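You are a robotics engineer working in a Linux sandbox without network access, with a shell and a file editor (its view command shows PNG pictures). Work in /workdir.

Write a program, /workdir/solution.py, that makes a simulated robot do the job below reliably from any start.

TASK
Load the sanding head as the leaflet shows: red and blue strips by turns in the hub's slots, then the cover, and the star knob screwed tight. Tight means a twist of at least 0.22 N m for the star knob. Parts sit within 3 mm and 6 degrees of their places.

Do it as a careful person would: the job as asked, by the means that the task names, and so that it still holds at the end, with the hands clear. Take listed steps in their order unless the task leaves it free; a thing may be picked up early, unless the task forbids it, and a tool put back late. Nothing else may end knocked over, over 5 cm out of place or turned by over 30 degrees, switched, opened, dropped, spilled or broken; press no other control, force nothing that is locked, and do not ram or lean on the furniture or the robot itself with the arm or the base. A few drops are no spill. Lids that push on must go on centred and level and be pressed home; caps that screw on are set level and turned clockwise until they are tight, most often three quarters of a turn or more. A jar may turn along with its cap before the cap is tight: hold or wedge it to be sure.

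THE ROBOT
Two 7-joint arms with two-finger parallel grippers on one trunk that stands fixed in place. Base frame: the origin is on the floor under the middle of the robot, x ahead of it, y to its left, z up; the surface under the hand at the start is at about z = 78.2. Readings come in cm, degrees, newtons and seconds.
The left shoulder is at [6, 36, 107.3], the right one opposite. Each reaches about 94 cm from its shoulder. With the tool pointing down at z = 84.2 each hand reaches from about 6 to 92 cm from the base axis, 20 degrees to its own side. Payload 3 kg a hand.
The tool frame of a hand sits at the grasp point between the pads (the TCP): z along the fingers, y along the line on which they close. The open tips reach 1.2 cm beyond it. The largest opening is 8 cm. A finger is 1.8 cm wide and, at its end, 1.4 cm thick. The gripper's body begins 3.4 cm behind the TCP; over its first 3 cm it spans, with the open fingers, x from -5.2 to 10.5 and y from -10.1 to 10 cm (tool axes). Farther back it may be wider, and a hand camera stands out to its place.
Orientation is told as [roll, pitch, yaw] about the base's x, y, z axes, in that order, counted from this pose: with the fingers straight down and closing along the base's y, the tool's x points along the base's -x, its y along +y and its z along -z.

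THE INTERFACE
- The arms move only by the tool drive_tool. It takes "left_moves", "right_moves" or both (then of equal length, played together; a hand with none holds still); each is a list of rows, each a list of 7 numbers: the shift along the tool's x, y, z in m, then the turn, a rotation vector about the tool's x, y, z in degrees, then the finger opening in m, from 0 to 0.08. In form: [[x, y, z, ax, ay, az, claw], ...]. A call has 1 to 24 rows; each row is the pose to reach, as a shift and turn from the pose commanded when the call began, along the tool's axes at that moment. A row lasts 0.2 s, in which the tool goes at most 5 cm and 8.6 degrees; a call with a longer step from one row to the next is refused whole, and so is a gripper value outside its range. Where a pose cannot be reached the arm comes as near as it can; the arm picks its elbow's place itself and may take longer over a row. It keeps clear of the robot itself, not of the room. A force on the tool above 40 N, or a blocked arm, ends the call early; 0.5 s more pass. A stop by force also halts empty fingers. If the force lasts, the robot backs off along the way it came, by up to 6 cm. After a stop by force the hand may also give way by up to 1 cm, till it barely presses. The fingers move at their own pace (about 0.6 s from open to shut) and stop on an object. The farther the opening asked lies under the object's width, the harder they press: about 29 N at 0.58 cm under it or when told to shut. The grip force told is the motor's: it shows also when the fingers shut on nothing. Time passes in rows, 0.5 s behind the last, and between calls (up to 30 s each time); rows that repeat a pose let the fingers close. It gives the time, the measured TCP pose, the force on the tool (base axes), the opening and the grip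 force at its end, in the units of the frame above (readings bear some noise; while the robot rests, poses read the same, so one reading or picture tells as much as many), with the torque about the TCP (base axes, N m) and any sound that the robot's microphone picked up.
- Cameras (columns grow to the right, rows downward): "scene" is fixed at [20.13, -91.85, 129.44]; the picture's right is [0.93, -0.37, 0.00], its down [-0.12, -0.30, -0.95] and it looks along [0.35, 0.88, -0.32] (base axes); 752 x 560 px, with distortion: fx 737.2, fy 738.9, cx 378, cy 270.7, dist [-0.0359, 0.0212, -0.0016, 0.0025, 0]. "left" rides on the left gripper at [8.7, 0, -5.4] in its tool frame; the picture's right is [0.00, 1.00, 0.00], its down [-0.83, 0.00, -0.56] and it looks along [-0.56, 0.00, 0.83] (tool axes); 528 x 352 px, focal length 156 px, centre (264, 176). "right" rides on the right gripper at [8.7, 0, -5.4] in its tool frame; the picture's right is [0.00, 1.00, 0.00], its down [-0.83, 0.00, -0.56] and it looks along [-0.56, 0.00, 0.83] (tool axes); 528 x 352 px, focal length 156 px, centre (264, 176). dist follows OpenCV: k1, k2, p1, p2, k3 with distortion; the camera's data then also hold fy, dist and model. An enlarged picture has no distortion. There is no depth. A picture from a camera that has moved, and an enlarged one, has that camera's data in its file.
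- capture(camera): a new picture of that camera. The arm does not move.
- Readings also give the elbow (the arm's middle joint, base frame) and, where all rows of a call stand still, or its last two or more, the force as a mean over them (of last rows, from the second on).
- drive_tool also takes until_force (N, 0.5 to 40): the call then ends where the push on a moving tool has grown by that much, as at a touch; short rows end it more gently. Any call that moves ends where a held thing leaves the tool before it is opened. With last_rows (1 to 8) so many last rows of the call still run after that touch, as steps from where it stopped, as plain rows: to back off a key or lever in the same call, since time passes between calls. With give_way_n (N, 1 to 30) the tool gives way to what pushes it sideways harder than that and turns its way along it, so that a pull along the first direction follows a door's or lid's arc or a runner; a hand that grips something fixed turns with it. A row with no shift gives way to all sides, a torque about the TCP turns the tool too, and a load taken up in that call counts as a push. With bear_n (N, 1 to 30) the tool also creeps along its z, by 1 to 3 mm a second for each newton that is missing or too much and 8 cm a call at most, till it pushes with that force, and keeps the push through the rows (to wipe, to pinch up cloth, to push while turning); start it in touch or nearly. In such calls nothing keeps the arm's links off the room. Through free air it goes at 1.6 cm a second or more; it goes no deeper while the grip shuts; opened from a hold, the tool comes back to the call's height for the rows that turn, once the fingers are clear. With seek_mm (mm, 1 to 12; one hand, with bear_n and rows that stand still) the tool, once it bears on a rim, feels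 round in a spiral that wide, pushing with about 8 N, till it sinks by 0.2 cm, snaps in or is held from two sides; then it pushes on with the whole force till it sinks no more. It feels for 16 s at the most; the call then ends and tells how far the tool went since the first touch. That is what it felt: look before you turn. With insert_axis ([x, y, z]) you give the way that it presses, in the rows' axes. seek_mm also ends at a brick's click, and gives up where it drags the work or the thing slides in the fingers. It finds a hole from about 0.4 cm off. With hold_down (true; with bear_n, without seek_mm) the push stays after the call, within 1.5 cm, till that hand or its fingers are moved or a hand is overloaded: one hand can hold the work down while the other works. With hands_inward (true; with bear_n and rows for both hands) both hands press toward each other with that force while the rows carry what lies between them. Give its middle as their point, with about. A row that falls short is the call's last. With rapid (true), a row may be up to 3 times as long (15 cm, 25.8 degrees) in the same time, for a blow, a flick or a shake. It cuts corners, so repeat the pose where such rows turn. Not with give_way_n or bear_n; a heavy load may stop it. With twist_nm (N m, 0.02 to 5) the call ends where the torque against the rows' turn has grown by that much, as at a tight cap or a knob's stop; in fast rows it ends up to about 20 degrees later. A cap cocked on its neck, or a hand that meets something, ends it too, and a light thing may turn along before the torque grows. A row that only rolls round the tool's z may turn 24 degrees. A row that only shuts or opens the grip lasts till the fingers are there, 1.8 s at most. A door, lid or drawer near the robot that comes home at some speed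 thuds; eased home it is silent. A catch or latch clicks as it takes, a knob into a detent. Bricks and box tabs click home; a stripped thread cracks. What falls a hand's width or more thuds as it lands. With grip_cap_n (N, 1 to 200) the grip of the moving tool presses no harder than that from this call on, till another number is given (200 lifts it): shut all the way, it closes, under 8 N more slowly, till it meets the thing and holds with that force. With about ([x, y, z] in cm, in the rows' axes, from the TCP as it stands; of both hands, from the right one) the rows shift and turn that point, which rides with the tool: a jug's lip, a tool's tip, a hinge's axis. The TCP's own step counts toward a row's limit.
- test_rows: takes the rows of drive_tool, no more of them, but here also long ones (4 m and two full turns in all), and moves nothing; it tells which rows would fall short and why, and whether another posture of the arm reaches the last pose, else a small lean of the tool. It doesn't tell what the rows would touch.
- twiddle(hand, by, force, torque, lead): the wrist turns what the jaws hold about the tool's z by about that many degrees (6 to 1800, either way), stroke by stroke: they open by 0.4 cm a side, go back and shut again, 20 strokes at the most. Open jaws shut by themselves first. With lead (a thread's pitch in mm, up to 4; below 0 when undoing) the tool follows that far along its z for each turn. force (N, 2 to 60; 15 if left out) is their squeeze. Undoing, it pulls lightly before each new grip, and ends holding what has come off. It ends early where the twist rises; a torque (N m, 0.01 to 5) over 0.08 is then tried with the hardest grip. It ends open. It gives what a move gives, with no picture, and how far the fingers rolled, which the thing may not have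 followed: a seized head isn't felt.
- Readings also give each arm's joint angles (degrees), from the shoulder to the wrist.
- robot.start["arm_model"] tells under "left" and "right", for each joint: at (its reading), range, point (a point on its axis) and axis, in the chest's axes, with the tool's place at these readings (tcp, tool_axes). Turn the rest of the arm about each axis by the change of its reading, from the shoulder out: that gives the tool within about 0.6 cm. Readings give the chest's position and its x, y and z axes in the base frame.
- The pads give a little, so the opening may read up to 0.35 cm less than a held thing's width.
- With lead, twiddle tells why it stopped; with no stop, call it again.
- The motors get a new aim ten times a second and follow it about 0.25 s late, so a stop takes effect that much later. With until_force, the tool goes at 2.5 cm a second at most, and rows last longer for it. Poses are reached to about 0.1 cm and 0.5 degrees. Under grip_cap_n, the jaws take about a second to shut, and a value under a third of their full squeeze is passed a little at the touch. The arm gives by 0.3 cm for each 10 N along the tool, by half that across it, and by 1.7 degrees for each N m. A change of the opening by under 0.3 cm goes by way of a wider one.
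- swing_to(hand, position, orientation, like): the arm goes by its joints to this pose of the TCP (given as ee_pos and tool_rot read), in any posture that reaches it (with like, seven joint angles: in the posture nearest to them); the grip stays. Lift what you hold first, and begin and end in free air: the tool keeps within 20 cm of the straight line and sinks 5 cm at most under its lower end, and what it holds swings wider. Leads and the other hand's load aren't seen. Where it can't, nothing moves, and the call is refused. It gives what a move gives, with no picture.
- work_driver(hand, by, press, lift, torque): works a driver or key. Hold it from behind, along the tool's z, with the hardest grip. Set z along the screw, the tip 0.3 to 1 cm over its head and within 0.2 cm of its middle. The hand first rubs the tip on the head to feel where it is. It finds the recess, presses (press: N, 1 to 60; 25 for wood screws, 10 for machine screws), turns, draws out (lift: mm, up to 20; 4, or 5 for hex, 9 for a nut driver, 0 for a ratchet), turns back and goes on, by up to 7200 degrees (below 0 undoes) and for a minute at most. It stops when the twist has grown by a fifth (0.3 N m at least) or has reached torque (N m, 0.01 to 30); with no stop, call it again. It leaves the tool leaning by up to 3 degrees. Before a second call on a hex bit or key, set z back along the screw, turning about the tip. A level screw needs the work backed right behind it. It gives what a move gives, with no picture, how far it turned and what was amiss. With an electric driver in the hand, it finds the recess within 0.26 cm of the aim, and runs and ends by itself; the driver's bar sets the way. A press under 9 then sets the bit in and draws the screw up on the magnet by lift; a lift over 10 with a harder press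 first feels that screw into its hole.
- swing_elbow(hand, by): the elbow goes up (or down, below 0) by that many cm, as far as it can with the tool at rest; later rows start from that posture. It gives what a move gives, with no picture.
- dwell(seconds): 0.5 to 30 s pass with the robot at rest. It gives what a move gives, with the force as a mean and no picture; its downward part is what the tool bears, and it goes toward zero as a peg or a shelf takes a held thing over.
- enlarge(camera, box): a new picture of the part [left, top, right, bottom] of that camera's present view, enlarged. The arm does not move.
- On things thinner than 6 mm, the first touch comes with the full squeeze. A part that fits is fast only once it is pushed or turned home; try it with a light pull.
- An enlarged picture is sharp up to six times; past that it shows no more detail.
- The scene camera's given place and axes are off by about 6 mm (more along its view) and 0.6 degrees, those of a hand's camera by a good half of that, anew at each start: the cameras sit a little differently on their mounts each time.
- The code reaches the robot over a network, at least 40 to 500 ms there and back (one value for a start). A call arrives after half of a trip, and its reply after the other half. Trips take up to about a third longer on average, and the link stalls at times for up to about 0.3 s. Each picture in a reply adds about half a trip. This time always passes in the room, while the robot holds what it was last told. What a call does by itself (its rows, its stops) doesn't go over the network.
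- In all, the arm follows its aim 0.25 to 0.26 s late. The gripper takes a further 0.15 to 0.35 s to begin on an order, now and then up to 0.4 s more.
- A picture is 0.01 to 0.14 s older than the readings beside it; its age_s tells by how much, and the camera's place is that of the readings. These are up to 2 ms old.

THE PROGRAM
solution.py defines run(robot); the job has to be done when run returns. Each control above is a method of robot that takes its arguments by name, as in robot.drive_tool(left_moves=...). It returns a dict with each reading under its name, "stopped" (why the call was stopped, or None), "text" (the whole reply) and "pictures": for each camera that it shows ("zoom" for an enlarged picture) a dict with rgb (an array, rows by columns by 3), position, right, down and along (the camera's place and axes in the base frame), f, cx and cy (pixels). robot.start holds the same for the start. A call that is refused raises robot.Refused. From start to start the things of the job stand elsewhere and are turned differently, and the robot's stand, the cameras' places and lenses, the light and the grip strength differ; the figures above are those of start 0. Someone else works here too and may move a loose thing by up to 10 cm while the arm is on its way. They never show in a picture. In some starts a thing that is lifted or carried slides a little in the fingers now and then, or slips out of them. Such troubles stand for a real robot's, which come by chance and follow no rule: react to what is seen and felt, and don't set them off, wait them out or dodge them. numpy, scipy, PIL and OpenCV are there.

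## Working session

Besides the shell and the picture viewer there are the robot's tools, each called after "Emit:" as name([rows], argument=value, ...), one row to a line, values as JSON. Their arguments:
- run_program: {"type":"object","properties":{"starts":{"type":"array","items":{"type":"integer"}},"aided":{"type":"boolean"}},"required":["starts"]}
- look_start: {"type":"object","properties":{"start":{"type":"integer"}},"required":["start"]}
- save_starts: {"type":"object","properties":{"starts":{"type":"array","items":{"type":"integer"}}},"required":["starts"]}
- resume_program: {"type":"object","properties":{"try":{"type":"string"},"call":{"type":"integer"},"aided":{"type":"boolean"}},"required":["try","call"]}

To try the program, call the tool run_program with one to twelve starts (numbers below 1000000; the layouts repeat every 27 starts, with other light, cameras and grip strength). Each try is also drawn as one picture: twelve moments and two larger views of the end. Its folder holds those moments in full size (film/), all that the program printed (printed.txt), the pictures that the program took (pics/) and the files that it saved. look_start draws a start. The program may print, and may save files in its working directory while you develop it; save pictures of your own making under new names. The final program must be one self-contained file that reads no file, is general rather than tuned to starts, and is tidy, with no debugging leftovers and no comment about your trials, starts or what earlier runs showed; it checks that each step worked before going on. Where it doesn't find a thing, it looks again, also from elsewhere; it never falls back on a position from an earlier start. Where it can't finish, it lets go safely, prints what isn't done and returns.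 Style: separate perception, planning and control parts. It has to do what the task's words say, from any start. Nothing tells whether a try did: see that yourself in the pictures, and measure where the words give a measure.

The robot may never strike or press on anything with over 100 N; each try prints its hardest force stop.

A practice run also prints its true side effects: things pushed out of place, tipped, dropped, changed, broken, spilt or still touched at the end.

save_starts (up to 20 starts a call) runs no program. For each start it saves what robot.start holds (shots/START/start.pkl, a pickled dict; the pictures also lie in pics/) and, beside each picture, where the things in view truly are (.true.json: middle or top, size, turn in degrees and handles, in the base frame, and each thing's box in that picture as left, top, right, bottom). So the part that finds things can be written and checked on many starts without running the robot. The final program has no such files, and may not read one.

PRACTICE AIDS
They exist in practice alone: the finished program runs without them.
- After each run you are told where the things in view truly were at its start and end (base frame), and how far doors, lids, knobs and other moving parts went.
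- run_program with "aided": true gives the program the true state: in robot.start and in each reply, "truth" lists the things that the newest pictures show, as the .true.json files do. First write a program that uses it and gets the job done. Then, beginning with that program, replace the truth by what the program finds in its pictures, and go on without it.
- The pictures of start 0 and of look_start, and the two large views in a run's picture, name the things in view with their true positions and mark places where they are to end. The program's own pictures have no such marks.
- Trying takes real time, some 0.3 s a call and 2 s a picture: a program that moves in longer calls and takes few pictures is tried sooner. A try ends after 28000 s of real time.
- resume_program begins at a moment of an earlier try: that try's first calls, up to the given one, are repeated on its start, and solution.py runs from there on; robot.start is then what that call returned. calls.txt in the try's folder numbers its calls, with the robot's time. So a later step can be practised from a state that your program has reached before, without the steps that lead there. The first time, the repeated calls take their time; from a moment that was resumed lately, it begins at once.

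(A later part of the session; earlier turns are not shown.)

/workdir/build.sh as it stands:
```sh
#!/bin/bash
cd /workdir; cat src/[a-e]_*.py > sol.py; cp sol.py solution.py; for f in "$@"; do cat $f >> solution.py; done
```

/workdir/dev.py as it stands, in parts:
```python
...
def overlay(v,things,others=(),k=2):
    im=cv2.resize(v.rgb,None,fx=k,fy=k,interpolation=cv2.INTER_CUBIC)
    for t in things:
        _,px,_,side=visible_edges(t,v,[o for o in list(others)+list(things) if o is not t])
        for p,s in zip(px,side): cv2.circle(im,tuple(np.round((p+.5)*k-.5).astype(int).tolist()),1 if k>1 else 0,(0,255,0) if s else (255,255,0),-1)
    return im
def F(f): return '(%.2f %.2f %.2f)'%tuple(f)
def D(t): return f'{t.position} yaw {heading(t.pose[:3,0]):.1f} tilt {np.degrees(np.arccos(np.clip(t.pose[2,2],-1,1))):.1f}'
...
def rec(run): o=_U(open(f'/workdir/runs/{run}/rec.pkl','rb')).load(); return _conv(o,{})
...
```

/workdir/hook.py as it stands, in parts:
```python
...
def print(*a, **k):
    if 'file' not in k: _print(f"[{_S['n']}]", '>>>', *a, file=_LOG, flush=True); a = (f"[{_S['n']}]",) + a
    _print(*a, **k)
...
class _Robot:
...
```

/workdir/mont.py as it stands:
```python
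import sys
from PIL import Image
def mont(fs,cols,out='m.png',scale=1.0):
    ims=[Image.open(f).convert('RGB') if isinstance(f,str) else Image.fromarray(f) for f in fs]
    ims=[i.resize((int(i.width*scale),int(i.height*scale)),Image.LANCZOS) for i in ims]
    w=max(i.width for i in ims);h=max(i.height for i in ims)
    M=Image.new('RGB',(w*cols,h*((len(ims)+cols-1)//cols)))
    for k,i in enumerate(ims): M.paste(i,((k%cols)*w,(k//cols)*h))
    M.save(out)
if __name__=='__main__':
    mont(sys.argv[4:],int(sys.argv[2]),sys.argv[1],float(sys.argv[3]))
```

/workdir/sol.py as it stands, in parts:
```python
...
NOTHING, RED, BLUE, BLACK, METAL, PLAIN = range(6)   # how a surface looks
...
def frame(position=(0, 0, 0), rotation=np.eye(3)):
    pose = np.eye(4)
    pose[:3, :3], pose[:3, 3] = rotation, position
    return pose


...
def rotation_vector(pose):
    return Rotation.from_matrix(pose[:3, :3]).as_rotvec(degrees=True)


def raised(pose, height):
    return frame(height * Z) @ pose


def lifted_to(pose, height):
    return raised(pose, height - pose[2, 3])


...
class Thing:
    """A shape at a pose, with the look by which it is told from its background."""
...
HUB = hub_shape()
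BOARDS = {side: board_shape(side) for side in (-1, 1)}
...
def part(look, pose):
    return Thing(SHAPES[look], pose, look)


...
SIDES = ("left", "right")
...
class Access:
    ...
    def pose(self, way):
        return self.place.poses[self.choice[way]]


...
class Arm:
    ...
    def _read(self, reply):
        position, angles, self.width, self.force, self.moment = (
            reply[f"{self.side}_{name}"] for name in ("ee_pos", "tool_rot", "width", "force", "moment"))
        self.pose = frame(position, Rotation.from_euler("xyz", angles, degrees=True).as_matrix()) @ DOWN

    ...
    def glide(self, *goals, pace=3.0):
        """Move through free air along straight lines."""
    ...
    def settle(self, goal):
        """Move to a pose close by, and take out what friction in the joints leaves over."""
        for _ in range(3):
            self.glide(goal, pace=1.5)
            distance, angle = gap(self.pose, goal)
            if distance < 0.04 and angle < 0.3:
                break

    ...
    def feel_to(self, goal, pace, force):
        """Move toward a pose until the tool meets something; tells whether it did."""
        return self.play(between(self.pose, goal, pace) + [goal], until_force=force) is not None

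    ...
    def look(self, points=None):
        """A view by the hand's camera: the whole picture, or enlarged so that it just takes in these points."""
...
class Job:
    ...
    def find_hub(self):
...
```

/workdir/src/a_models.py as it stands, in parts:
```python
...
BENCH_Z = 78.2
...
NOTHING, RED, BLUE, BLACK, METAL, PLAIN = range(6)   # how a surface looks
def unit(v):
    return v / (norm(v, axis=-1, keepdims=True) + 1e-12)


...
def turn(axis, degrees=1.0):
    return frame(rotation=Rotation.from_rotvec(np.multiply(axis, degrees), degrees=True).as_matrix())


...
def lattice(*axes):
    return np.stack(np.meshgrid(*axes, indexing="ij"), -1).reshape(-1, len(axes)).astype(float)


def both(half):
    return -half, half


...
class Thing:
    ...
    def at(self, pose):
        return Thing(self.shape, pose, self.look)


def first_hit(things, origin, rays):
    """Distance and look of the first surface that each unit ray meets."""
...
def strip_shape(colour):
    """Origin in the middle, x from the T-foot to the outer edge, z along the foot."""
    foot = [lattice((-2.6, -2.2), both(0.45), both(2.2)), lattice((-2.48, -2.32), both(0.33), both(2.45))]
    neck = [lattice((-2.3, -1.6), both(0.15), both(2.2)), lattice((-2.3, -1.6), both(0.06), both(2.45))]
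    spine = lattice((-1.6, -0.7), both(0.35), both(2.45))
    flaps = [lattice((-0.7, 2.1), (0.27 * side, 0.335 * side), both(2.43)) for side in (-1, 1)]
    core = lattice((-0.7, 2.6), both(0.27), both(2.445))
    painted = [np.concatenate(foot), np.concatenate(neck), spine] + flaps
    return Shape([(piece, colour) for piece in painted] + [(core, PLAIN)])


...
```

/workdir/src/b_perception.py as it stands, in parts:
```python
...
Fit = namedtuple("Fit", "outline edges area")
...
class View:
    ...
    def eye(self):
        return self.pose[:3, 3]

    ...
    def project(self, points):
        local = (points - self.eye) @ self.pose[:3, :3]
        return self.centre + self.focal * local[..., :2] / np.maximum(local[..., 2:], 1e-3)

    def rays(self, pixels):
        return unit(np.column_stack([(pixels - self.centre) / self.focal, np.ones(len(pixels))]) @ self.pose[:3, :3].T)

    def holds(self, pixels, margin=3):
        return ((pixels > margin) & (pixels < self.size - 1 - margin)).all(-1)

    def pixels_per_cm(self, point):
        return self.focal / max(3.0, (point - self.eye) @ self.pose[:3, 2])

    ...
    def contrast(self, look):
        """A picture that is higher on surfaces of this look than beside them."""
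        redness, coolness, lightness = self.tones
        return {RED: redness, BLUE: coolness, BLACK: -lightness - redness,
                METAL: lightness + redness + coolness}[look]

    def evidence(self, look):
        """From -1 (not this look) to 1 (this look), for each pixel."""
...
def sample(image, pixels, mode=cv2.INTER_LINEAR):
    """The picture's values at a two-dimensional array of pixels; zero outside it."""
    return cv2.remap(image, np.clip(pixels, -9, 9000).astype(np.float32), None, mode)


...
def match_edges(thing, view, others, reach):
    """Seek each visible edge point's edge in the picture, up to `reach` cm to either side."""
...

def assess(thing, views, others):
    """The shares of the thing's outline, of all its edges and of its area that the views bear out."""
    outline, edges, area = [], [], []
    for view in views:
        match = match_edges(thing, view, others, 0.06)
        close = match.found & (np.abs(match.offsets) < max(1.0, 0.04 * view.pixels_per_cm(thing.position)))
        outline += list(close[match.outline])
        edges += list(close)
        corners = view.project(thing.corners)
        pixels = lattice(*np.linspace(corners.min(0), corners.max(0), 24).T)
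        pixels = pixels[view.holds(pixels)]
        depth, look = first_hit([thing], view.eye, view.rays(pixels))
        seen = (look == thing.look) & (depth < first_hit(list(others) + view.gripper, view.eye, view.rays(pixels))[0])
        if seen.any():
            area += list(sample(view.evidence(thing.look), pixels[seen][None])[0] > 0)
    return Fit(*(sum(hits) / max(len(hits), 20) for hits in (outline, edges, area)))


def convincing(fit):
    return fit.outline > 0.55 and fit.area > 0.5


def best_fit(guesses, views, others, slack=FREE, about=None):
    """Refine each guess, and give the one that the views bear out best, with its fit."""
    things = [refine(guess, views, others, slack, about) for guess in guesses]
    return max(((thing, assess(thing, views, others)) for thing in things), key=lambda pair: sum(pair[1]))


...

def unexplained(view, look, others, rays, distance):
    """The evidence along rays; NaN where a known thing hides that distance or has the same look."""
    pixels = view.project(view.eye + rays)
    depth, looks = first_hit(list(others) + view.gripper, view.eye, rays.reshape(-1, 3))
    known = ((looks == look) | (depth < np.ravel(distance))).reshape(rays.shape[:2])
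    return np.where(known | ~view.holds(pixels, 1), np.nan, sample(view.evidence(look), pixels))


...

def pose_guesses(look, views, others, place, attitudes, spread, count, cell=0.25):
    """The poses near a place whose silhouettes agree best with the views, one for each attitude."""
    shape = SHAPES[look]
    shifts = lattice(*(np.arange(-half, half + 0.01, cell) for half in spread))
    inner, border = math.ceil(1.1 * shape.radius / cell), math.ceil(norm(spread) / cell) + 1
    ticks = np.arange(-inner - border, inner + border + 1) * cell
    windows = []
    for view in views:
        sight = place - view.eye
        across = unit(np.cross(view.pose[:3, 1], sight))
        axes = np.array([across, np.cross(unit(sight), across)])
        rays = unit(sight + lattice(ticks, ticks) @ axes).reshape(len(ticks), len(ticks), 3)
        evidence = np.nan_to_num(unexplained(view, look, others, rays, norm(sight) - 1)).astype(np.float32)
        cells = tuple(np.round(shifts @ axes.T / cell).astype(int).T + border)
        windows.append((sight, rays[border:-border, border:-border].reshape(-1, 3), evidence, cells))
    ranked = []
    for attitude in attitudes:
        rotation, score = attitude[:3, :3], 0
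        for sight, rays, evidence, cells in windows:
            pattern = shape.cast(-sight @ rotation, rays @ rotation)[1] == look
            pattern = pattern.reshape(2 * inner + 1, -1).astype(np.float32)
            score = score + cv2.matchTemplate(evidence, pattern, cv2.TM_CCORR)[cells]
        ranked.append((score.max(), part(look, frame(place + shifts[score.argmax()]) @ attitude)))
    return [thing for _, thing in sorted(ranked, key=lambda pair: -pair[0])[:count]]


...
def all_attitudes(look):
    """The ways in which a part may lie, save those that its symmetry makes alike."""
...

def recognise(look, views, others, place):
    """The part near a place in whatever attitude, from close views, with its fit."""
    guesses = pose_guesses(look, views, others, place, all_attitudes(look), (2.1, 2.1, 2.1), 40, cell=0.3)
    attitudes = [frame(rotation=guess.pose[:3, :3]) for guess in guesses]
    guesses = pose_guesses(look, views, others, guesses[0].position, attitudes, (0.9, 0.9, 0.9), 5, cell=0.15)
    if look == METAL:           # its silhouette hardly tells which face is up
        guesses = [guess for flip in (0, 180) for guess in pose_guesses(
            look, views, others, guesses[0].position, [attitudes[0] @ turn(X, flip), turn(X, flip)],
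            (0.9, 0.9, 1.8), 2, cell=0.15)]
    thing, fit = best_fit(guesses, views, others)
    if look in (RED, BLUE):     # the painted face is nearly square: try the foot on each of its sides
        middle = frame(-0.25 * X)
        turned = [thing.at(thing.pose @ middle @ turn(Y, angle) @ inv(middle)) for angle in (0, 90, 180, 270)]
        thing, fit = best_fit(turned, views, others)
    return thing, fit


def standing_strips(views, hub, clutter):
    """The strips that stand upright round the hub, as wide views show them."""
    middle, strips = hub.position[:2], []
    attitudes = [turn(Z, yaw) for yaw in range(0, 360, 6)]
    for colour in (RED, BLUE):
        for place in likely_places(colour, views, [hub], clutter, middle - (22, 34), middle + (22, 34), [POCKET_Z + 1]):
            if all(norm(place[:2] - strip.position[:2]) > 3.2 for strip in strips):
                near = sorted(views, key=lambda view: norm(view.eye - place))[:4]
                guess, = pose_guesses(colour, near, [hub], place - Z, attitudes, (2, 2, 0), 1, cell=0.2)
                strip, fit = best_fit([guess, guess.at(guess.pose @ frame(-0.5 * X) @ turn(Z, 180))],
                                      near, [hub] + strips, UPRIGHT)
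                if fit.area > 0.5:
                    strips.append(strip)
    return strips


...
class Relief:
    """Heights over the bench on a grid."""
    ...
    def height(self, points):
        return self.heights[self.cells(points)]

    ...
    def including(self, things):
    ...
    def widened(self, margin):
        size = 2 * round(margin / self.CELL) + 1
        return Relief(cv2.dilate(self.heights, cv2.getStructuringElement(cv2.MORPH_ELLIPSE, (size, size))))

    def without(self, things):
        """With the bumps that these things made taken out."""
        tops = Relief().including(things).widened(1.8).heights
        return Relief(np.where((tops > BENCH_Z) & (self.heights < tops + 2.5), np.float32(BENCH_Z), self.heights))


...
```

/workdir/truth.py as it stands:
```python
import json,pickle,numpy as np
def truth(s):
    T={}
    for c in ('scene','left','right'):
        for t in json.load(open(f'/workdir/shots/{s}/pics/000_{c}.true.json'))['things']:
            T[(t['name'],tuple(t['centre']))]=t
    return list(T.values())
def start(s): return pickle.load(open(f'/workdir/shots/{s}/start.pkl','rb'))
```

View /workdir/m.png

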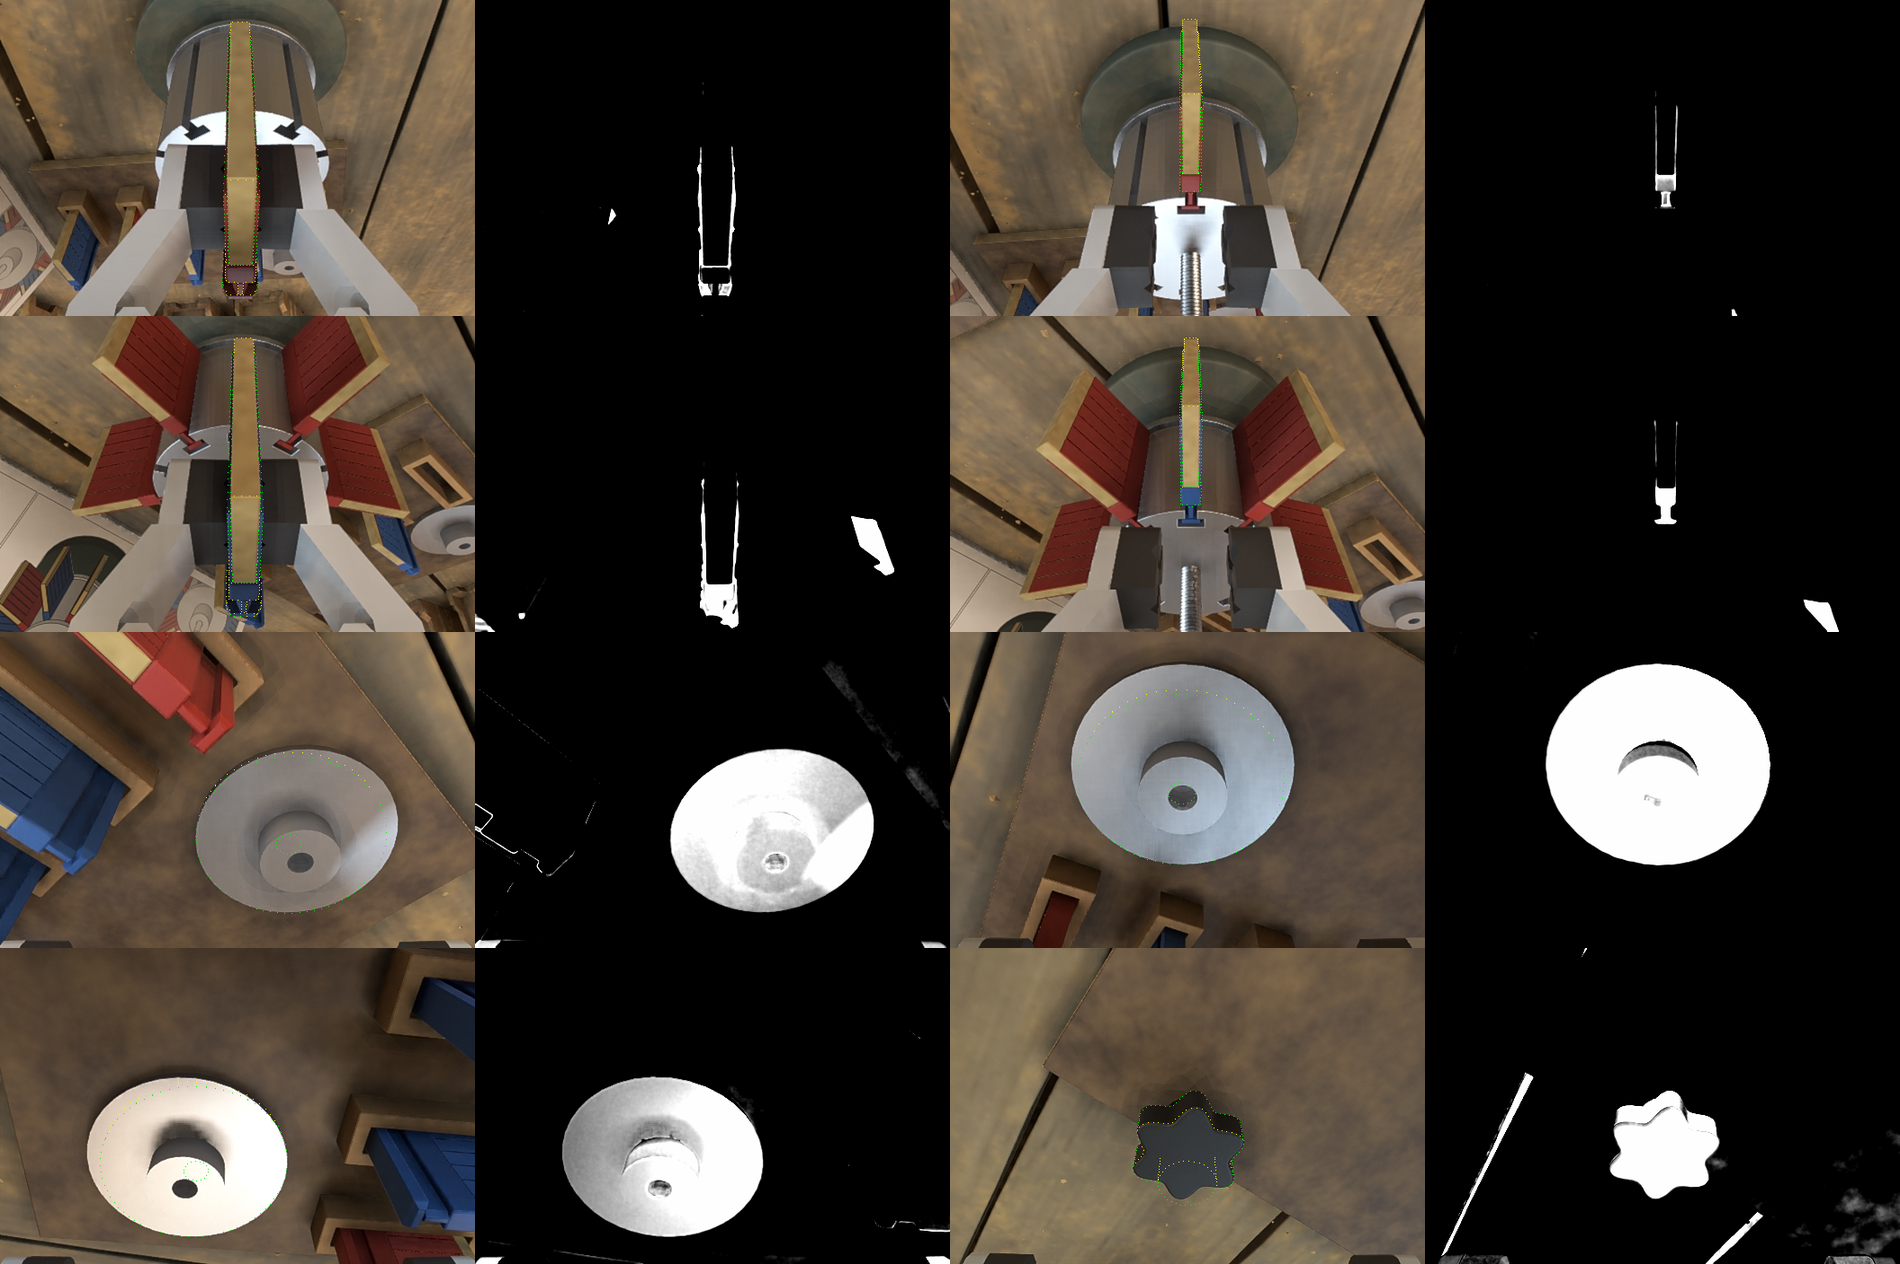

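```bash
cd /workdir; cat > t6.py <<'E'
from dev import *
R=rec('008_start2'); ims=[]
for i in (26,85,57):
    _,who,n,g,V,oth,sl,ab,t,_=R[i]; v=V[0]; a=g[0]
    im=overlay(v,[a],oth,6); raw=cv2.resize(v.rgb,None,fx=6,fy=6,interpolation=cv2.INTER_CUBIC)
    c=int(v.project(a.position)[0]*6); ims+=[np.ascontiguousarray(np.rot90(x[:,c-130:c+130])) for x in (raw,im)]
    print(i,(inv(a.pose)@t.pose)[:3,3],rotation_vector(inv(a.pose)@t.pose))
mont(ims,1,scale=.85)
E
python3 t6.py
```

```text
26 [-0.   -0.07 -0.05] [ 0.06  0.16 -0.22]
85 [-0.07 -0.07 -0.03] [ 0.02  0.57 -0.24]
57 [ 0.03  0.   -0.02] [-0.01  0.13  0.01]
```

View /workdir/m.png

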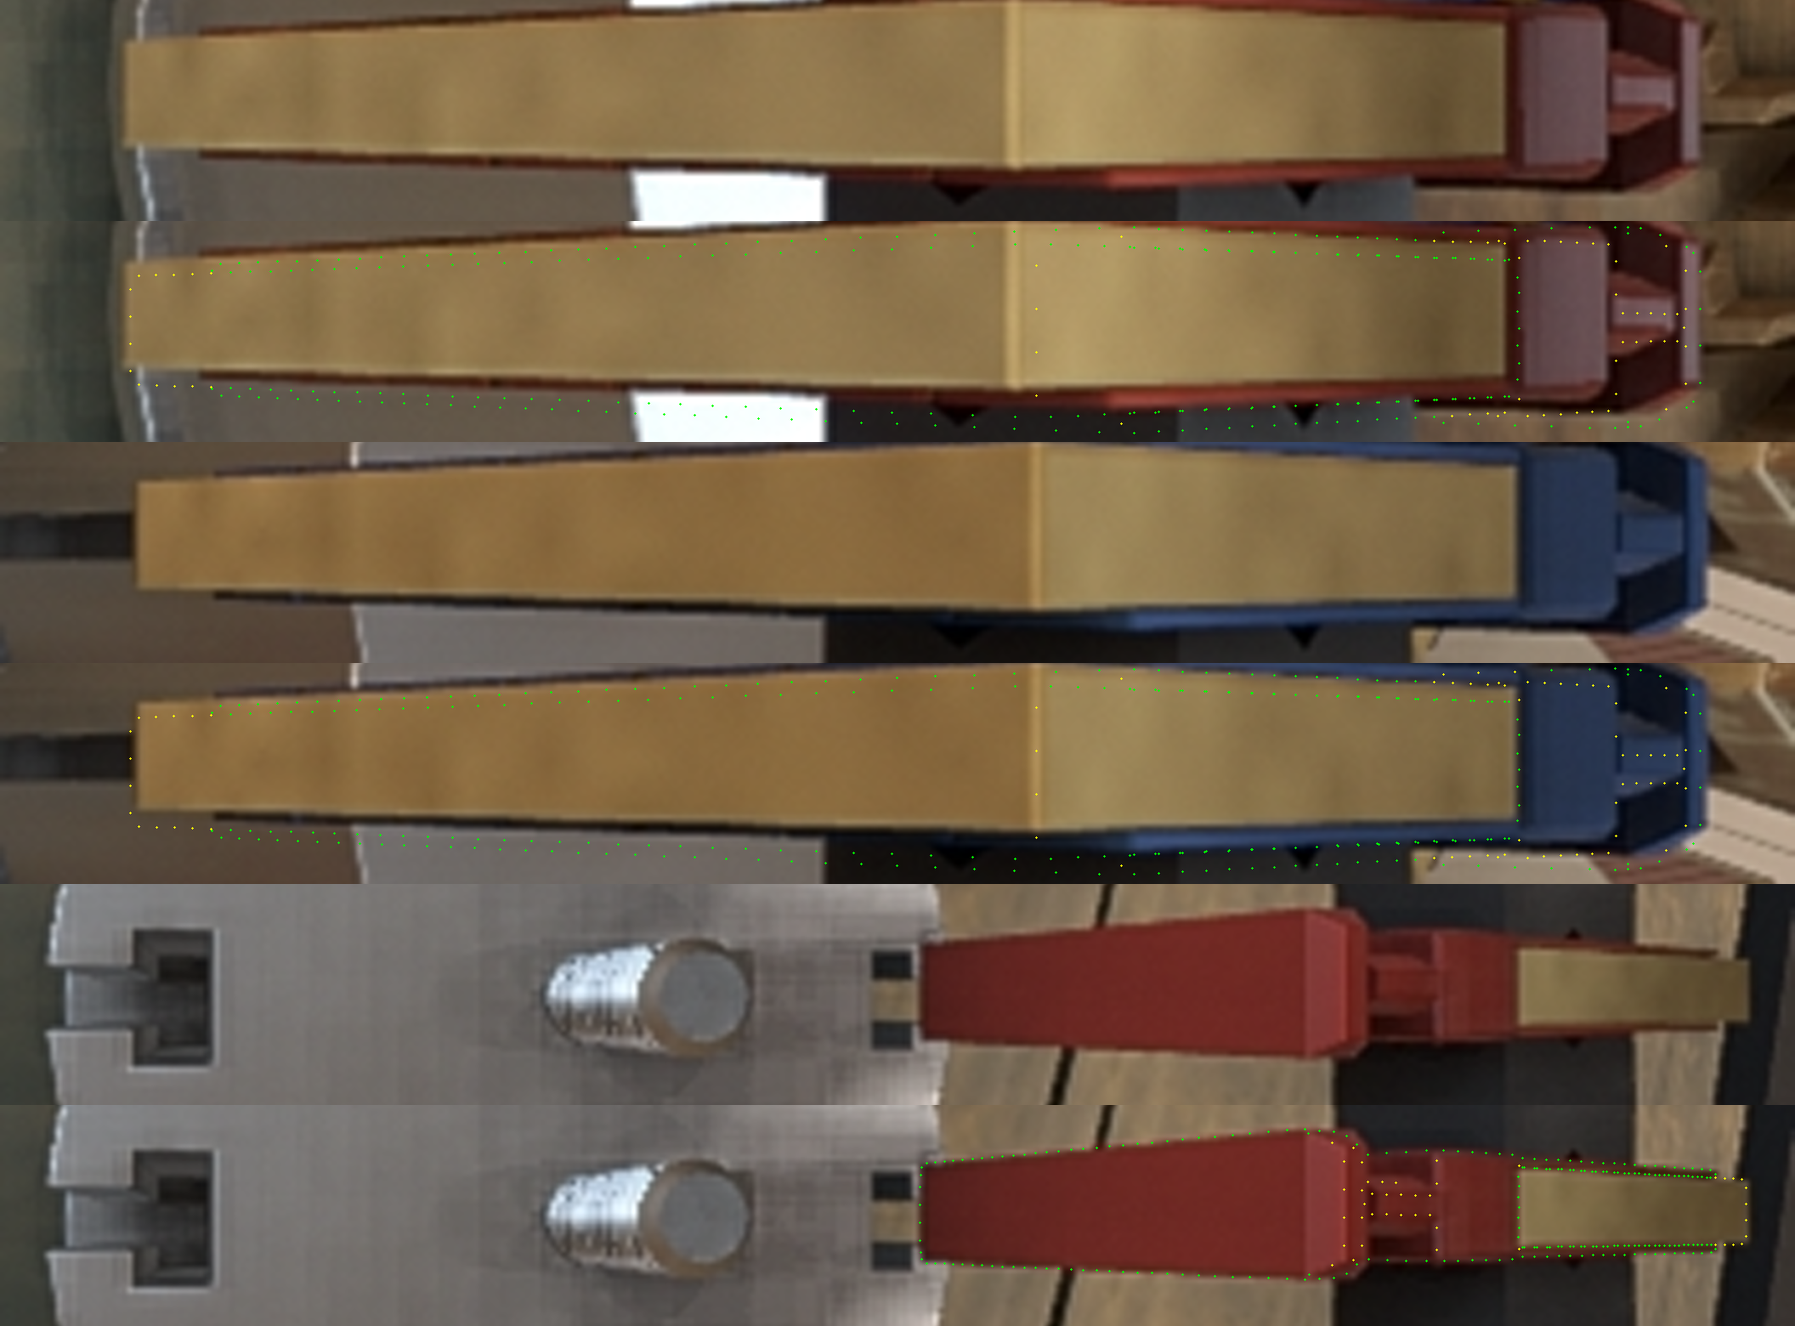

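```bash
cd /workdir; cat > resume.py <<'E'
# resume.py run planrecord -> res.py (append after hook.py)
from dev import *
import sys,zlib,base64
R=rec(sys.argv[1]); r=R[int(sys.argv[2])]; assert r[0]=='plan'; b=r[3]
st=dict(hub=b['hub'].pose.tolist(),boards=[([k for k,v in BOARDS.items() if v is t.shape][0],t.pose.tolist()) for t in b['boards']],loose=[(int(t.look),t.pose.tolist()) for t in b['loose']],pockets=[p.tolist() for p in b['pockets']],fitted={int(k):v.tolist() for k,v in b['fitted'].items()},clutter=base64.b64encode(zlib.compress(b['clutter'].heights.tobytes())).decode(),mount={k:v.tolist() for k,v in r[5].items()})
open('res.py','w').write(f'''
_ST={st!r}
def _restore(self):
    b=self.bench; A=np.array; import zlib,base64
    b.hub=Thing(HUB,A(_ST['hub']),METAL); b.boards=[Thing(BOARDS[k],A(p)) for k,p in _ST['boards']]; b.loose=[part(k,A(p)) for k,p in _ST['loose']]
    b.pockets=[A(p) for p in _ST['pockets']]; b.fitted={{k:A(v) for k,v in _ST['fitted'].items()}}
    b.clutter=Relief(np.frombuffer(zlib.decompress(base64.b64decode(_ST['clutter'])),np.float32).reshape(Relief().heights.shape).copy())
    for s,m in _ST['mount'].items(): self.arms[s].mount_error=A(m)
Job.find_hub=_restore; Job.survey=lambda self:None
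_ri=_Robot.__init__
def _rinit(s,r):
    _ri(s,r); s.start=dict(r.dwell(seconds=0.5)); s.start['pictures']={{c:r.capture(camera=c)['pictures'][c] for c in SIDES}}; _S['n']={r[2]}+3
_Robot.__init__=_rinit
''')
print('call',r[2])
E
python3 resume.py 008_start2 22; cat > x1.py <<'E'
def _work(self):
    self.find_hub(); arm=self.arms['right']; arm.opening=0.0
    T0=arm.pose.copy(); base=frame((67.5,-5.70,85.85),T0[:3,:3])
    def tr():
        arm.look(); T=_S['truth']; T=T.get('things') if isinstance(T,dict) else T
        x=min([x for x in T if 'red' in x['name']],key=lambda x:norm(x['centre']-arm.pose[:3,3])); h=[x for x in T if 'slotted' in x['name']]
        return (x['centre']-arm.pose[:3,3]).round(2),x['tilt'],h and (h[0]['centre'][:2],h[0]['yaw'])
    print(tr())
    for dx,dy in [(0,0),(0,.1),(0,-.1),(.1,0),(-.1,0),(0,.15),(0,-.15),(.15,0),(-.15,0),(0,.2),(0,-.2),(.2,0),(-.2,0)]:
        tool=frame((dx,dy,0))@base; arm.settle(raised(tool,5.25)); e=arm.pose[:2,3]-base[:2,3]
        s=arm.feel_to(raised(tool,4.1),0.15,10.0)
        print(e.round(2),'stop',s,'h %.2f'%(arm.pose[2,3]-base[2,3]),(arm.pose[:2,3]-base[:2,3]).round(2),arm.force,tr() if s else '')
        arm.glide(lifted_to(arm.pose,base[2,3]+5.3))
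    for dx,dy in [(0,.3),(.2,-.25)]:
        tool=frame((dx,dy,0))@base; arm.settle(raised(tool,5.15))
        o=self.robot.drive_tool(right_moves=[[0]*7]*2,bear_n=8,seek_mm=4); arm._read(o)
        print('seek',o['stopped'],[l for l in o['text'].splitlines() if ':' not in l[:22]],'h %.2f'%(arm.pose[2,3]-base[2,3]),(arm.pose[:2,3]-base[:2,3]).round(2),arm.force,_S['t'],tr())
        arm.glide(lifted_to(arm.pose,base[2,3]+5.3),pace=1)
Job.work=_work; Job.finish=lambda s:None
E
./build.sh hook.py res.py x1.py
```

```text
call 84
```

Emit:
resume_program(try="008_start2", call=98, aided=true)

```text
start 2: the program ran to its end; ended at 361 s after 85 calls; force stops 0; side effects: head strip is still touched; picture: runs/009_start2/film.png
truly, at the start (base frame, cm): red sanding strip middle [62.0, 15.3, 81.6], turned -84.0 degrees; blue sanding strip middle [66.5, 15.8, 81.6], turned -84.0 degrees; red sanding strip middle [75.7, 16.8, 81.6], turned -84.0 degrees; blue sanding strip middle [71.1, 16.3, 81.6], turned -84.0 degrees; red sanding strip middle [63.1, -16.2, 81.6], turned -101.0 degrees; blue sanding strip middle [80.3, 17.3, 81.6], turned -84.0 degrees; red sanding strip middle [67.6, -17.1, 81.6], turned -101.0 degrees; blue sanding strip middle [58.6, -15.3, 81.6], turned -101.0 degrees; red sanding strip middle [72.1, -18.1, 81.6], turned -101.0 degrees; blue sanding strip middle [76.6, -19.0, 81.6], turned -101.0 degrees; hub cover middle [63.1, 24.1, 79.9], turned -103.0 degrees; star knob middle [62.7, -24.0, 80.4], turned 49.0 degrees; parts board middle [66.7, -21.6, 79.3], turned -101.0 degrees; parts board middle [70.6, 20.8, 79.3], turned -84.0 degrees; slotted hub middle [67.5, 0.0, 83.8], turned -90.0 degrees; rough wooden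 holder middle [63.5, 42.0, 81.4], turned -160.0 degrees
truly, at the end (base frame, cm): red sanding strip middle [62.0, 15.3, 81.6], turned -84.0 degrees; blue sanding strip middle [66.5, 15.8, 81.6], turned -84.0 degrees; red sanding strip middle [75.7, 16.8, 81.6], turned -84.0 degrees; blue sanding strip middle [71.1, 16.3, 81.6], turned -84.0 degrees; red sanding strip middle [63.1, -16.2, 81.6], turned -101.0 degrees; blue sanding strip middle [80.3, 17.3, 81.6], turned -84.0 degrees; red sanding strip middle [67.6, -5.3, 89.6], turned -89.0 degrees; blue sanding strip middle [58.6, -15.3, 81.6], turned -101.0 degrees; red sanding strip middle [72.1, -18.1, 81.6], turned -101.0 degrees; blue sanding strip middle [76.6, -19.0, 81.6], turned -101.0 degrees; hub cover middle [63.1, 24.1, 79.9], turned -103.0 degrees; star knob middle [62.7, -24.0, 80.4], turned 49.0 degrees; slotted hub middle [67.5, 0.0, 83.8], turned -90.0 degrees; parts board middle [66.7, -21.6, 79.3], turned -101.0 degrees; rough wooden holder middle [87.5, -23.1, 84.1], turned -82.0 degrees; parts board middle [70.6, 20.8, 79.3], turned -84.0 degrees
truly, parts that move: grinder switch slides from 0 (shut) to 12 (open) mm: -0 at the start, -0 to -0 on the way, -0 at the end; sanding pad turns from 0 (shut) to 360 (open) degrees: -0 at the start, -0 to -0 on the way, -0 at the end
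[88] (array([ 0.  ,  0.35, -1.63]), 0, ([67.5, 0.0], -90.0))
[92] [-0.05 -0.02] stop False h 4.08 [0.   0.04] [0.7, 2.9, 0.6] 
[97] [0.04 0.12] stop False h 4.14 [-0.06  0.06] [-0.4, -0.2, -0.3] 
[103] [-0.01 -0.06] stop True h 5.01 [ 0.  -0.1] [-0.4, 0.5, -0.5] (array([-0.05,  0.29, -1.64]), 0, ([67.5, 0.0], -90.0))
[109] [ 0.17 -0.07] stop True h 5.01 [ 0.15 -0.07] [-0.4, 0.2, 0.4] (array([ 0.03,  0.26, -1.53]), 0, ([67.5, 0.0], -90.0))
[114] [-0.19  0.11] stop False h 4.06 [-0.02  0.03] [0.1, 3.3, 0.6] 
[119] [-0.08  0.13] stop False h 4.11 [0.02 0.11] [-2.4, -4.0, 0.4] 
[123] [-0.02 -0.16] stop True h 5.00 [ 0.07 -0.13] [0.7, 0.2, -0.4] (array([ 0.01,  0.34, -1.61]), 1, ([67.5, 0.0], -90.0))
[129] [ 0.12 -0.04] stop True h 4.99 [0.19 0.08] [0.5, -0.5, -0.2] (array([ 0.  ,  0.33, -1.63]), 1, ([67.5, 0.0], -90.0))
[135] [-0.17 -0.09] stop True h 5.02 [-0.16 -0.09] [0.1, 0.2, -0.1] (array([-0.06,  0.29, -1.54]), 0, ([67.5, 0.0], -90.0))
[141] [0.02 0.31] stop True h 5.02 [-0.01  0.21] [1.2, -0.3, 0.4] (array([ 0.01,  0.29, -1.55]), 0, ([67.5, 0.0], -90.0))
[147] [ 0.07 -0.21] stop True h 5.00 [ 0.07 -0.32] [0.2, 0.7, 0.6] (array([ 0.03,  0.33, -1.53]), 0, ([67.5, 0.0], -90.0))
[153] [0.21 0.08] stop True h 4.97 [ 0.27 -0.06] [0.2, 0.5, 0.3] (array([-0.07,  0.38, -1.62]), 1, ([67.5, 0.0], -90.0))
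[159] [-0.22  0.08] stop True h 4.97 [-0.24  0.01] [0.1, -0.8, 0.4] (array([ 0.03,  0.3 , -1.63]), 1, ([67.5, 0.0], -90.0))
[163] seek stopped in row 2 (right hand): it sank and bears again, or is held from two sides; the commanded pose is now the measured one ["right joints allow a turn about the tool's z of: [210.0, -110.0]", 'the right tool went since the first touch: [0.03, -0.29, -3.25]', 'stopped in row 2 (right hand): it sank and bears again, or is held from two sides; the commanded pose is now the measured one'] h 1.74 [0.01 0.05] [0.4, 0.8, -3.1] 346.9 (array([-0.03,  0.37, -1.59]), 1, ([67.5, 0.0], -90.0))
[168] seek stopped in row 2 (right hand): it sank and bears again, or is held from two sides; the commanded pose is now the measured one ["right joints allow a turn about the tool's z of: [210.0, -110.0]", 'the right tool went since the first touch: [-0.18, 0.29, -4.97]', 'stopped in row 2 (right hand): it sank and bears again, or is held from two sides; the commanded pose is now the measured one'] h -0.02 [0.05 0.05] [-0.1, 1.0, 0.0] 358.9 (array([-0.08,  0.34, -1.62]), 1, ([67.5, 0.0], -90.0))
[169] calls 169 robot s 361.0 real s 352
```

```bash
cd /workdir; python3 - <<'E'
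s=open('src/a_models.py').read()
s=s.replace("core = lattice((-0.7, 2.6), both(0.27), both(2.445))","core = lattice((-0.7, 2.59), both(0.27), both(2.435))").replace("(0.27 * side, 0.335 * side), both(2.43))","(0.27 * side, 0.335 * side), both(2.42))")
open('src/a_models.py','w').write(s)
s=open('src/b_perception.py').read()
s=s.replace("return {RED: redness, BLUE: coolness,","return {RED: 1.6 * redness + 0.6 * coolness, BLUE: coolness,")
s=s.replace("""        redness, coolness, lightness = self.tones
        red = redness - 0.4
""","""        _, coolness, lightness = self.tones
        red = self.contrast(RED) - 0.36
""")
a=s.index('def assess('); b=s.index('def best_fit(')
s=s[:a]+'''def assess(thing, views, others):
    """The shares of the thing's outline, of all its edges and of its area that the views bear out."""
    outline, edges, area = [], [], []
    tolerance = 0.04 if len(views) == 1 else 0.06
    for view in views:
        match = match_edges(thing, view, others, 1.5 * tolerance)
        close = match.found & (np.abs(match.offsets) < max(1.0, tolerance * view.pixels_per_cm(thing.position)))
        outline += list(close[match.outline])
        edges += list(close)
        corners = view.project(thing.corners)
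        pixels = lattice(*np.linspace(corners.min(0), corners.max(0), 32).T)
        pixels = pixels[view.holds(pixels)]
        hidden_at = first_hit(list(others) + view.gripper, view.eye, view.rays(pixels))[0]
        hits = [first_hit([thing], view.eye, view.rays(pixels + step)) for step in lattice(both(1.5), both(1.5))]
        inside = np.all([(look == thing.look) & (depth < hidden_at) for depth, look in hits], 0)
        if inside.any():
            area += list(sample(view.evidence(thing.look), pixels[inside][None])[0] > -0.9)
    return Fit(*(sum(hits) / max(len(hits), 15) for hits in (outline, edges, area)))


def convincing(fit):
    return fit.outline > 0.55 and fit.area > 0.3 and sum(fit) > 1.9


'''+s[b:]
a=s.index('def unexplained('); b=s.index('def pose_guesses(')
s=s[:a]+'''def unexplained(view, look, others, rays, height):
    """The evidence along rays; NaN where they meet a known thing that has the same look or is above this height."""
    pixels, flat = view.project(view.eye + rays), rays.reshape(-1, 3)
    depth, looks = first_hit(list(others) + view.gripper, view.eye, flat)
    known = (looks == look) | (view.eye[2] + np.minimum(depth, 1e3) * flat[:, 2] > height)
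    return np.where(known.reshape(rays.shape[:2]) | ~view.holds(pixels, 1), np.nan, sample(view.evidence(look), pixels))


def likely_places(look, views, others, clutter, low, high, heights):
    """Points, the best first, at which the views agree on a patch of this look that is nothing known."""
    xs, ys = (np.arange(a, b, 0.5) for a, b in zip(low, high))
    support, bulky = Relief().including(others).widened(2.0), clutter.bulky().widened(1.0)
    blur = 4.0 if look == METAL else 2.0
    layers = []
    for z in heights:
        points = lattice(xs, ys, [z]).reshape(len(xs), len(ys), 3)
        votes = np.full((len(views), len(xs), len(ys)), -1.0, np.float32)
        hinted = sum(sample(view.evidence(look), view.project(points)) > 0 for view in views) >= 2
        hinted &= z < support.height(points) + 4.5
        if hinted.any():
            for vote, view in zip(votes, views):
                vote[hinted] = unexplained(view, look, others, unit(points[hinted][:, None] - view.eye), z + 0.2)[:, 0]
        agreed = np.clip(np.nansum(votes + 1, 0) / (2 * np.isfinite(votes).sum(0) + 1), 0, 1) ** 4
        agreed *= np.where(bulky.height(points) > BENCH_Z + 1, 0.2, 1.0)
        layers.append(cv2.GaussianBlur(agreed, (0, 0), blur) - cv2.GaussianBlur(agreed, (0, 0), 3.5 * blur))
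    best = np.max(layers, 0)
    peaks = np.argwhere((best == ndimage.maximum_filter(best, 7)) & (best > 0.05))
    peaks = sorted(peaks, key=lambda cell: -best[tuple(cell)])
    return [np.array([xs[i], ys[j], heights[np.argmax([layer[i, j] for layer in layers])]]) for i, j in peaks]


'''+s[b:]
s=s.replace("unexplained(view, look, others, rays, norm(sight) - 1))","unexplained(view, look, others, rays, place[2] + 1))")
a=s.index('def recognise('); b=s.index('def standing_strips(')
s=s[:a]+'''def lookalikes(thing):
    """The thing in the poses that its silhouette hardly tells apart."""
    if thing.look in (RED, BLUE):       # the painted face is nearly square
        middle, angles = frame(-0.25 * X), (0, 90, 180, 270)
    else:                               # the disc hides the boss, the star hides the stem
        middle, angles = frame((-0.62 if thing.look == METAL else 0.72) * Z), (0, 180)
    return [thing.at(thing.pose @ middle @ turn(Y, angle) @ inv(middle)) for angle in angles]


def recognise(look, views, others, place):
    """The part near a place in whatever attitude, from close views, with its fit."""
    guesses = pose_guesses(look, views, others, place, all_attitudes(look), (2.4, 2.4, 2.1), 40, cell=0.3)
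    attitudes = [frame(rotation=guess.pose[:3, :3]) for guess in guesses]
    guesses = pose_guesses(look, views, others, guesses[0].position, attitudes, (0.9, 0.9, 0.9), 5, cell=0.15)
    thing, _ = best_fit(guesses, views, others)
    return best_fit(lookalikes(thing), views, others)


'''+s[b:]
s=s.replace('''    def without(self, things):''','''    def bulky(self):
        """Only the bumps that are larger than any part."""
        bumps, _ = ndimage.label(self.heights > BENCH_Z + 1)
        large = np.bincount(bumps.ravel())[bumps] * self.CELL ** 2 > 50
        return Relief(np.where(large, self.heights, np.float32(BENCH_Z)))

    def without(self, things):''')
open('src/b_perception.py','w').write(s)
E
./build.sh; cat > t7.py <<'E'
from dev import *
import sys
for run in sys.argv[1:]:
  R=rec(run); rng=np.random.default_rng(0); neg=[]; pos={}
  for i,r in enumerate(R):
    t0=time.time()
    if r[0]=='places' and (i<35 or i in(98,127)): print(i,'places',r[3][0],np.round(likely_places(*r[3])[:6],1).tolist(),round(time.time()-t0,1))
    if r[0]=='recognise' and i<35: a,f=recognise(*r[3]); print(i,'rec',r[3][0],D(a),F(f),round(time.time()-t0,1))
    if r[0]=='fit' and r[1] in('pick','check_seat','track_load'):
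        _,who,n,g,V,oth,sl,ab,t,_=r; a,f=best_fit(g,V,oth,sl,ab); pos.setdefault(who,[]).append(f)
        if who=='track_load' and i in(26,71,85,57): print('  load',(inv(g[0].pose)@a.pose)[:3,3],rotation_vector(inv(g[0].pose)@a.pose))
        if who=='pick': neg.append(best_fit([t.at(t.pose@frame((0,2.3*rng.choice([-1,1]),0)))],V,oth+[t],sl,ab)[1])
        if who=='check_seat':
            h=[o for o in oth if o.shape is HUB][0]
            for d in(-36,36):
                e=t.at(h.pose@turn(Z,d)@inv(h.pose)@t.pose)
                if all(norm(o.position-e.position)>1 for o in oth): neg.append(best_fit([part(3-t.look,e.pose)],V,oth+[t],sl,ab)[1])
  for k,v in pos.items(): print(k,np.min(v,0),np.median(v,0),np.sum(v,1).min())
  if neg: print('neg',np.max(neg,0),np.median(neg,0),np.sum(neg,1).max())
E
python3 t7.py 008_start2 008_start3
```

```text
6 places 1 [[75.5, 16.9, 82.6], [72.0, -17.6, 82.6], [61.5, 15.9, 82.6], [67.5, -16.1, 82.6], [63.0, -15.1, 82.6]] 0.2
7 places 2 [[76.5, -18.6, 82.6], [80.0, 17.9, 82.6], [70.5, 16.4, 82.6], [66.0, 16.4, 82.6], [58.5, -14.6, 82.6]] 0.1
8 places 3 [[63.0, -24.1, 80.7], [70.0, 3.9, 79.8], [76.5, -48.6, 79.0], [71.0, -47.6, 79.0], [70.5, -4.1, 79.8], [63.0, 1.4, 79.8]] 1.2
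9 rec 3 [ 62.77 -23.97  80.37] yaw 168.5 tilt 0.2 (0.98 0.96 1.00) 1.4
11 places 4 [[64.5, 22.9, 79.0], [67.5, -0.1, 87.5]] 0.8
12 rec 4 [ 87.02 -44.58  84.92] yaw -166.3 tilt 105.5 (0.29 0.29 0.75) 1.6
14 rec 4 [63.   23.52 78.09] yaw -3.4 tilt 169.0 (0.75 0.76 1.00) 1.8
16 rec 4 [68.78  0.34 84.73] yaw 124.3 tilt 81.3 (0.23 0.21 0.99) 2.3
18 rec 4 [ 85.42 -42.47  88.36] yaw -170.3 tilt 83.1 (0.33 0.34 0.68) 1.7
20 rec 4 [ 86.74 -44.32  83.77] yaw -154.2 tilt 152.1 (0.38 0.33 0.86) 1.5
  load [ 0.01 -0.07 -0.04] [ 0.07  0.1  -0.22]
29 places 1 [[67.5, -5.0, 83.2], [82.0, -46.0, 79.0], [81.5, -41.5, 81.7]] 0.6
30 rec 1 [67.54 -5.33 84.28] yaw -90.2 tilt 0.1 (1.00 0.92 1.00) 5.6
  load [ 0.02  0.   -0.01] [-0.01  0.12  0.02]
  load [-0.09 -0.07 -0.12] [ 0.   -0.61 -0.24]
  load [-0.05 -0.07 -0.02] [ 0.02  0.48 -0.23]
98 places 2 [] 0.7
127 places 2 [[52.5, 3.4, 79.0]] 0.7
pick [0.72 0.76 0.95] [0.94 0.91 1.  ] 2.475516513716445
track_load [0.77 0.78 0.49] [0.84 0.83 1.  ] 2.0594975381517777
check_seat [0.78 0.76 0.96] [0.89 0.88 1.  ] 2.54905796498238
neg [0.31 0.3  0.3 ] [0.12 0.15 0.  ] 0.8557199440126269
6 places 1 [[83.0, -15.6, 82.6], [82.0, 17.4, 82.6], [78.5, -15.1, 82.6], [68.5, 15.9, 82.6], [74.0, -14.6, 82.6]] 0.2
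7 places 2 [[87.5, -16.1, 82.6], [86.5, 17.9, 82.6], [77.5, 16.9, 82.6], [69.5, -14.1, 82.6], [73.0, 16.9, 82.6]] 0.1
8 places 3 [[71.5, -28.6, 80.7], [80.5, 3.4, 79.8], [86.0, -48.6, 79.0], [80.0, -4.1, 79.8], [78.0, -4.1, 81.7], [72.5, 1.4, 79.8]] 1.2
9 rec 3 [ 71.45 -28.76  80.36] yaw 53.2 tilt 0.5 (0.99 0.95 0.99) 1.4
11 places 4 [[74.0, 24.4, 79.0], [77.0, -0.1, 87.5]] 0.8
```

```bash
cd /workdir; cat > t6.py <<'E'
from dev import *
R=rec('008_start2'); look,V,oth,place=R[14][3]
g=pose_guesses(look, V, oth, place, all_attitudes(look), (2.4, 2.4, 2.1), 40, cell=0.3); print([D(x) for x in g[:4]])
att=[frame(rotation=x.pose[:3,:3]) for x in g]
g=pose_guesses(look, V, oth, g[0].position, att, (.9,.9,.9), 5, cell=0.15)
for x in g: a,f=best_fit([x],V,oth); print(D(x),'->',D(a),F(f))
a,f=best_fit([part(METAL,frame((63.1,24.1,79.9)))],V,oth); print(D(a),F(f))
mont([overlay(v,[a],oth) for v in V]+[overlay(v,[g[0]],oth) for v in V],3,scale=.6)
for i in (98,99,100): print(np.round(likely_places(*R[i][3]),1).tolist())
E
python3 t6.py
```

```text
['[63.29 23.93 78.4 ] yaw 60.0 tilt 168.0', '[62.99 23.93 78.4 ] yaw 0.0 tilt 180.0', '[62.99 23.93 78.1 ] yaw 0.0 tilt 168.0', '[63.29 23.63 78.1 ] yaw 30.0 tilt 156.0']
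[63.14 23.63 78.55] yaw 0.0 tilt 180.0 -> [63.22 23.8  79.  ] yaw 2.2 tilt 174.5 (0.38 0.32 1.00)
[63.14 23.48 77.95] yaw 0.0 tilt 168.0 -> [63.06 23.49 78.04] yaw -2.4 tilt 168.1 (0.77 0.74 1.00)
[63.29 23.78 78.25] yaw 60.0 tilt 168.0 -> [63.52 23.76 78.12] yaw 59.5 tilt 169.9 (0.76 0.71 1.00)
[63.14 23.78 78.85] yaw 180.0 tilt 168.0 -> [63.14 23.77 79.  ] yaw 177.1 tilt 174.1 (0.36 0.34 1.00)
[63.14 23.63 78.85] yaw 120.0 tilt 168.0 -> [63.15 23.78 79.  ] yaw 113.5 tilt 174.4 (0.34 0.32 1.00)
[63.04 24.14 79.87] yaw -12.9 tilt 5.1 (0.36 0.32 1.00)
[]
[]
[]
```

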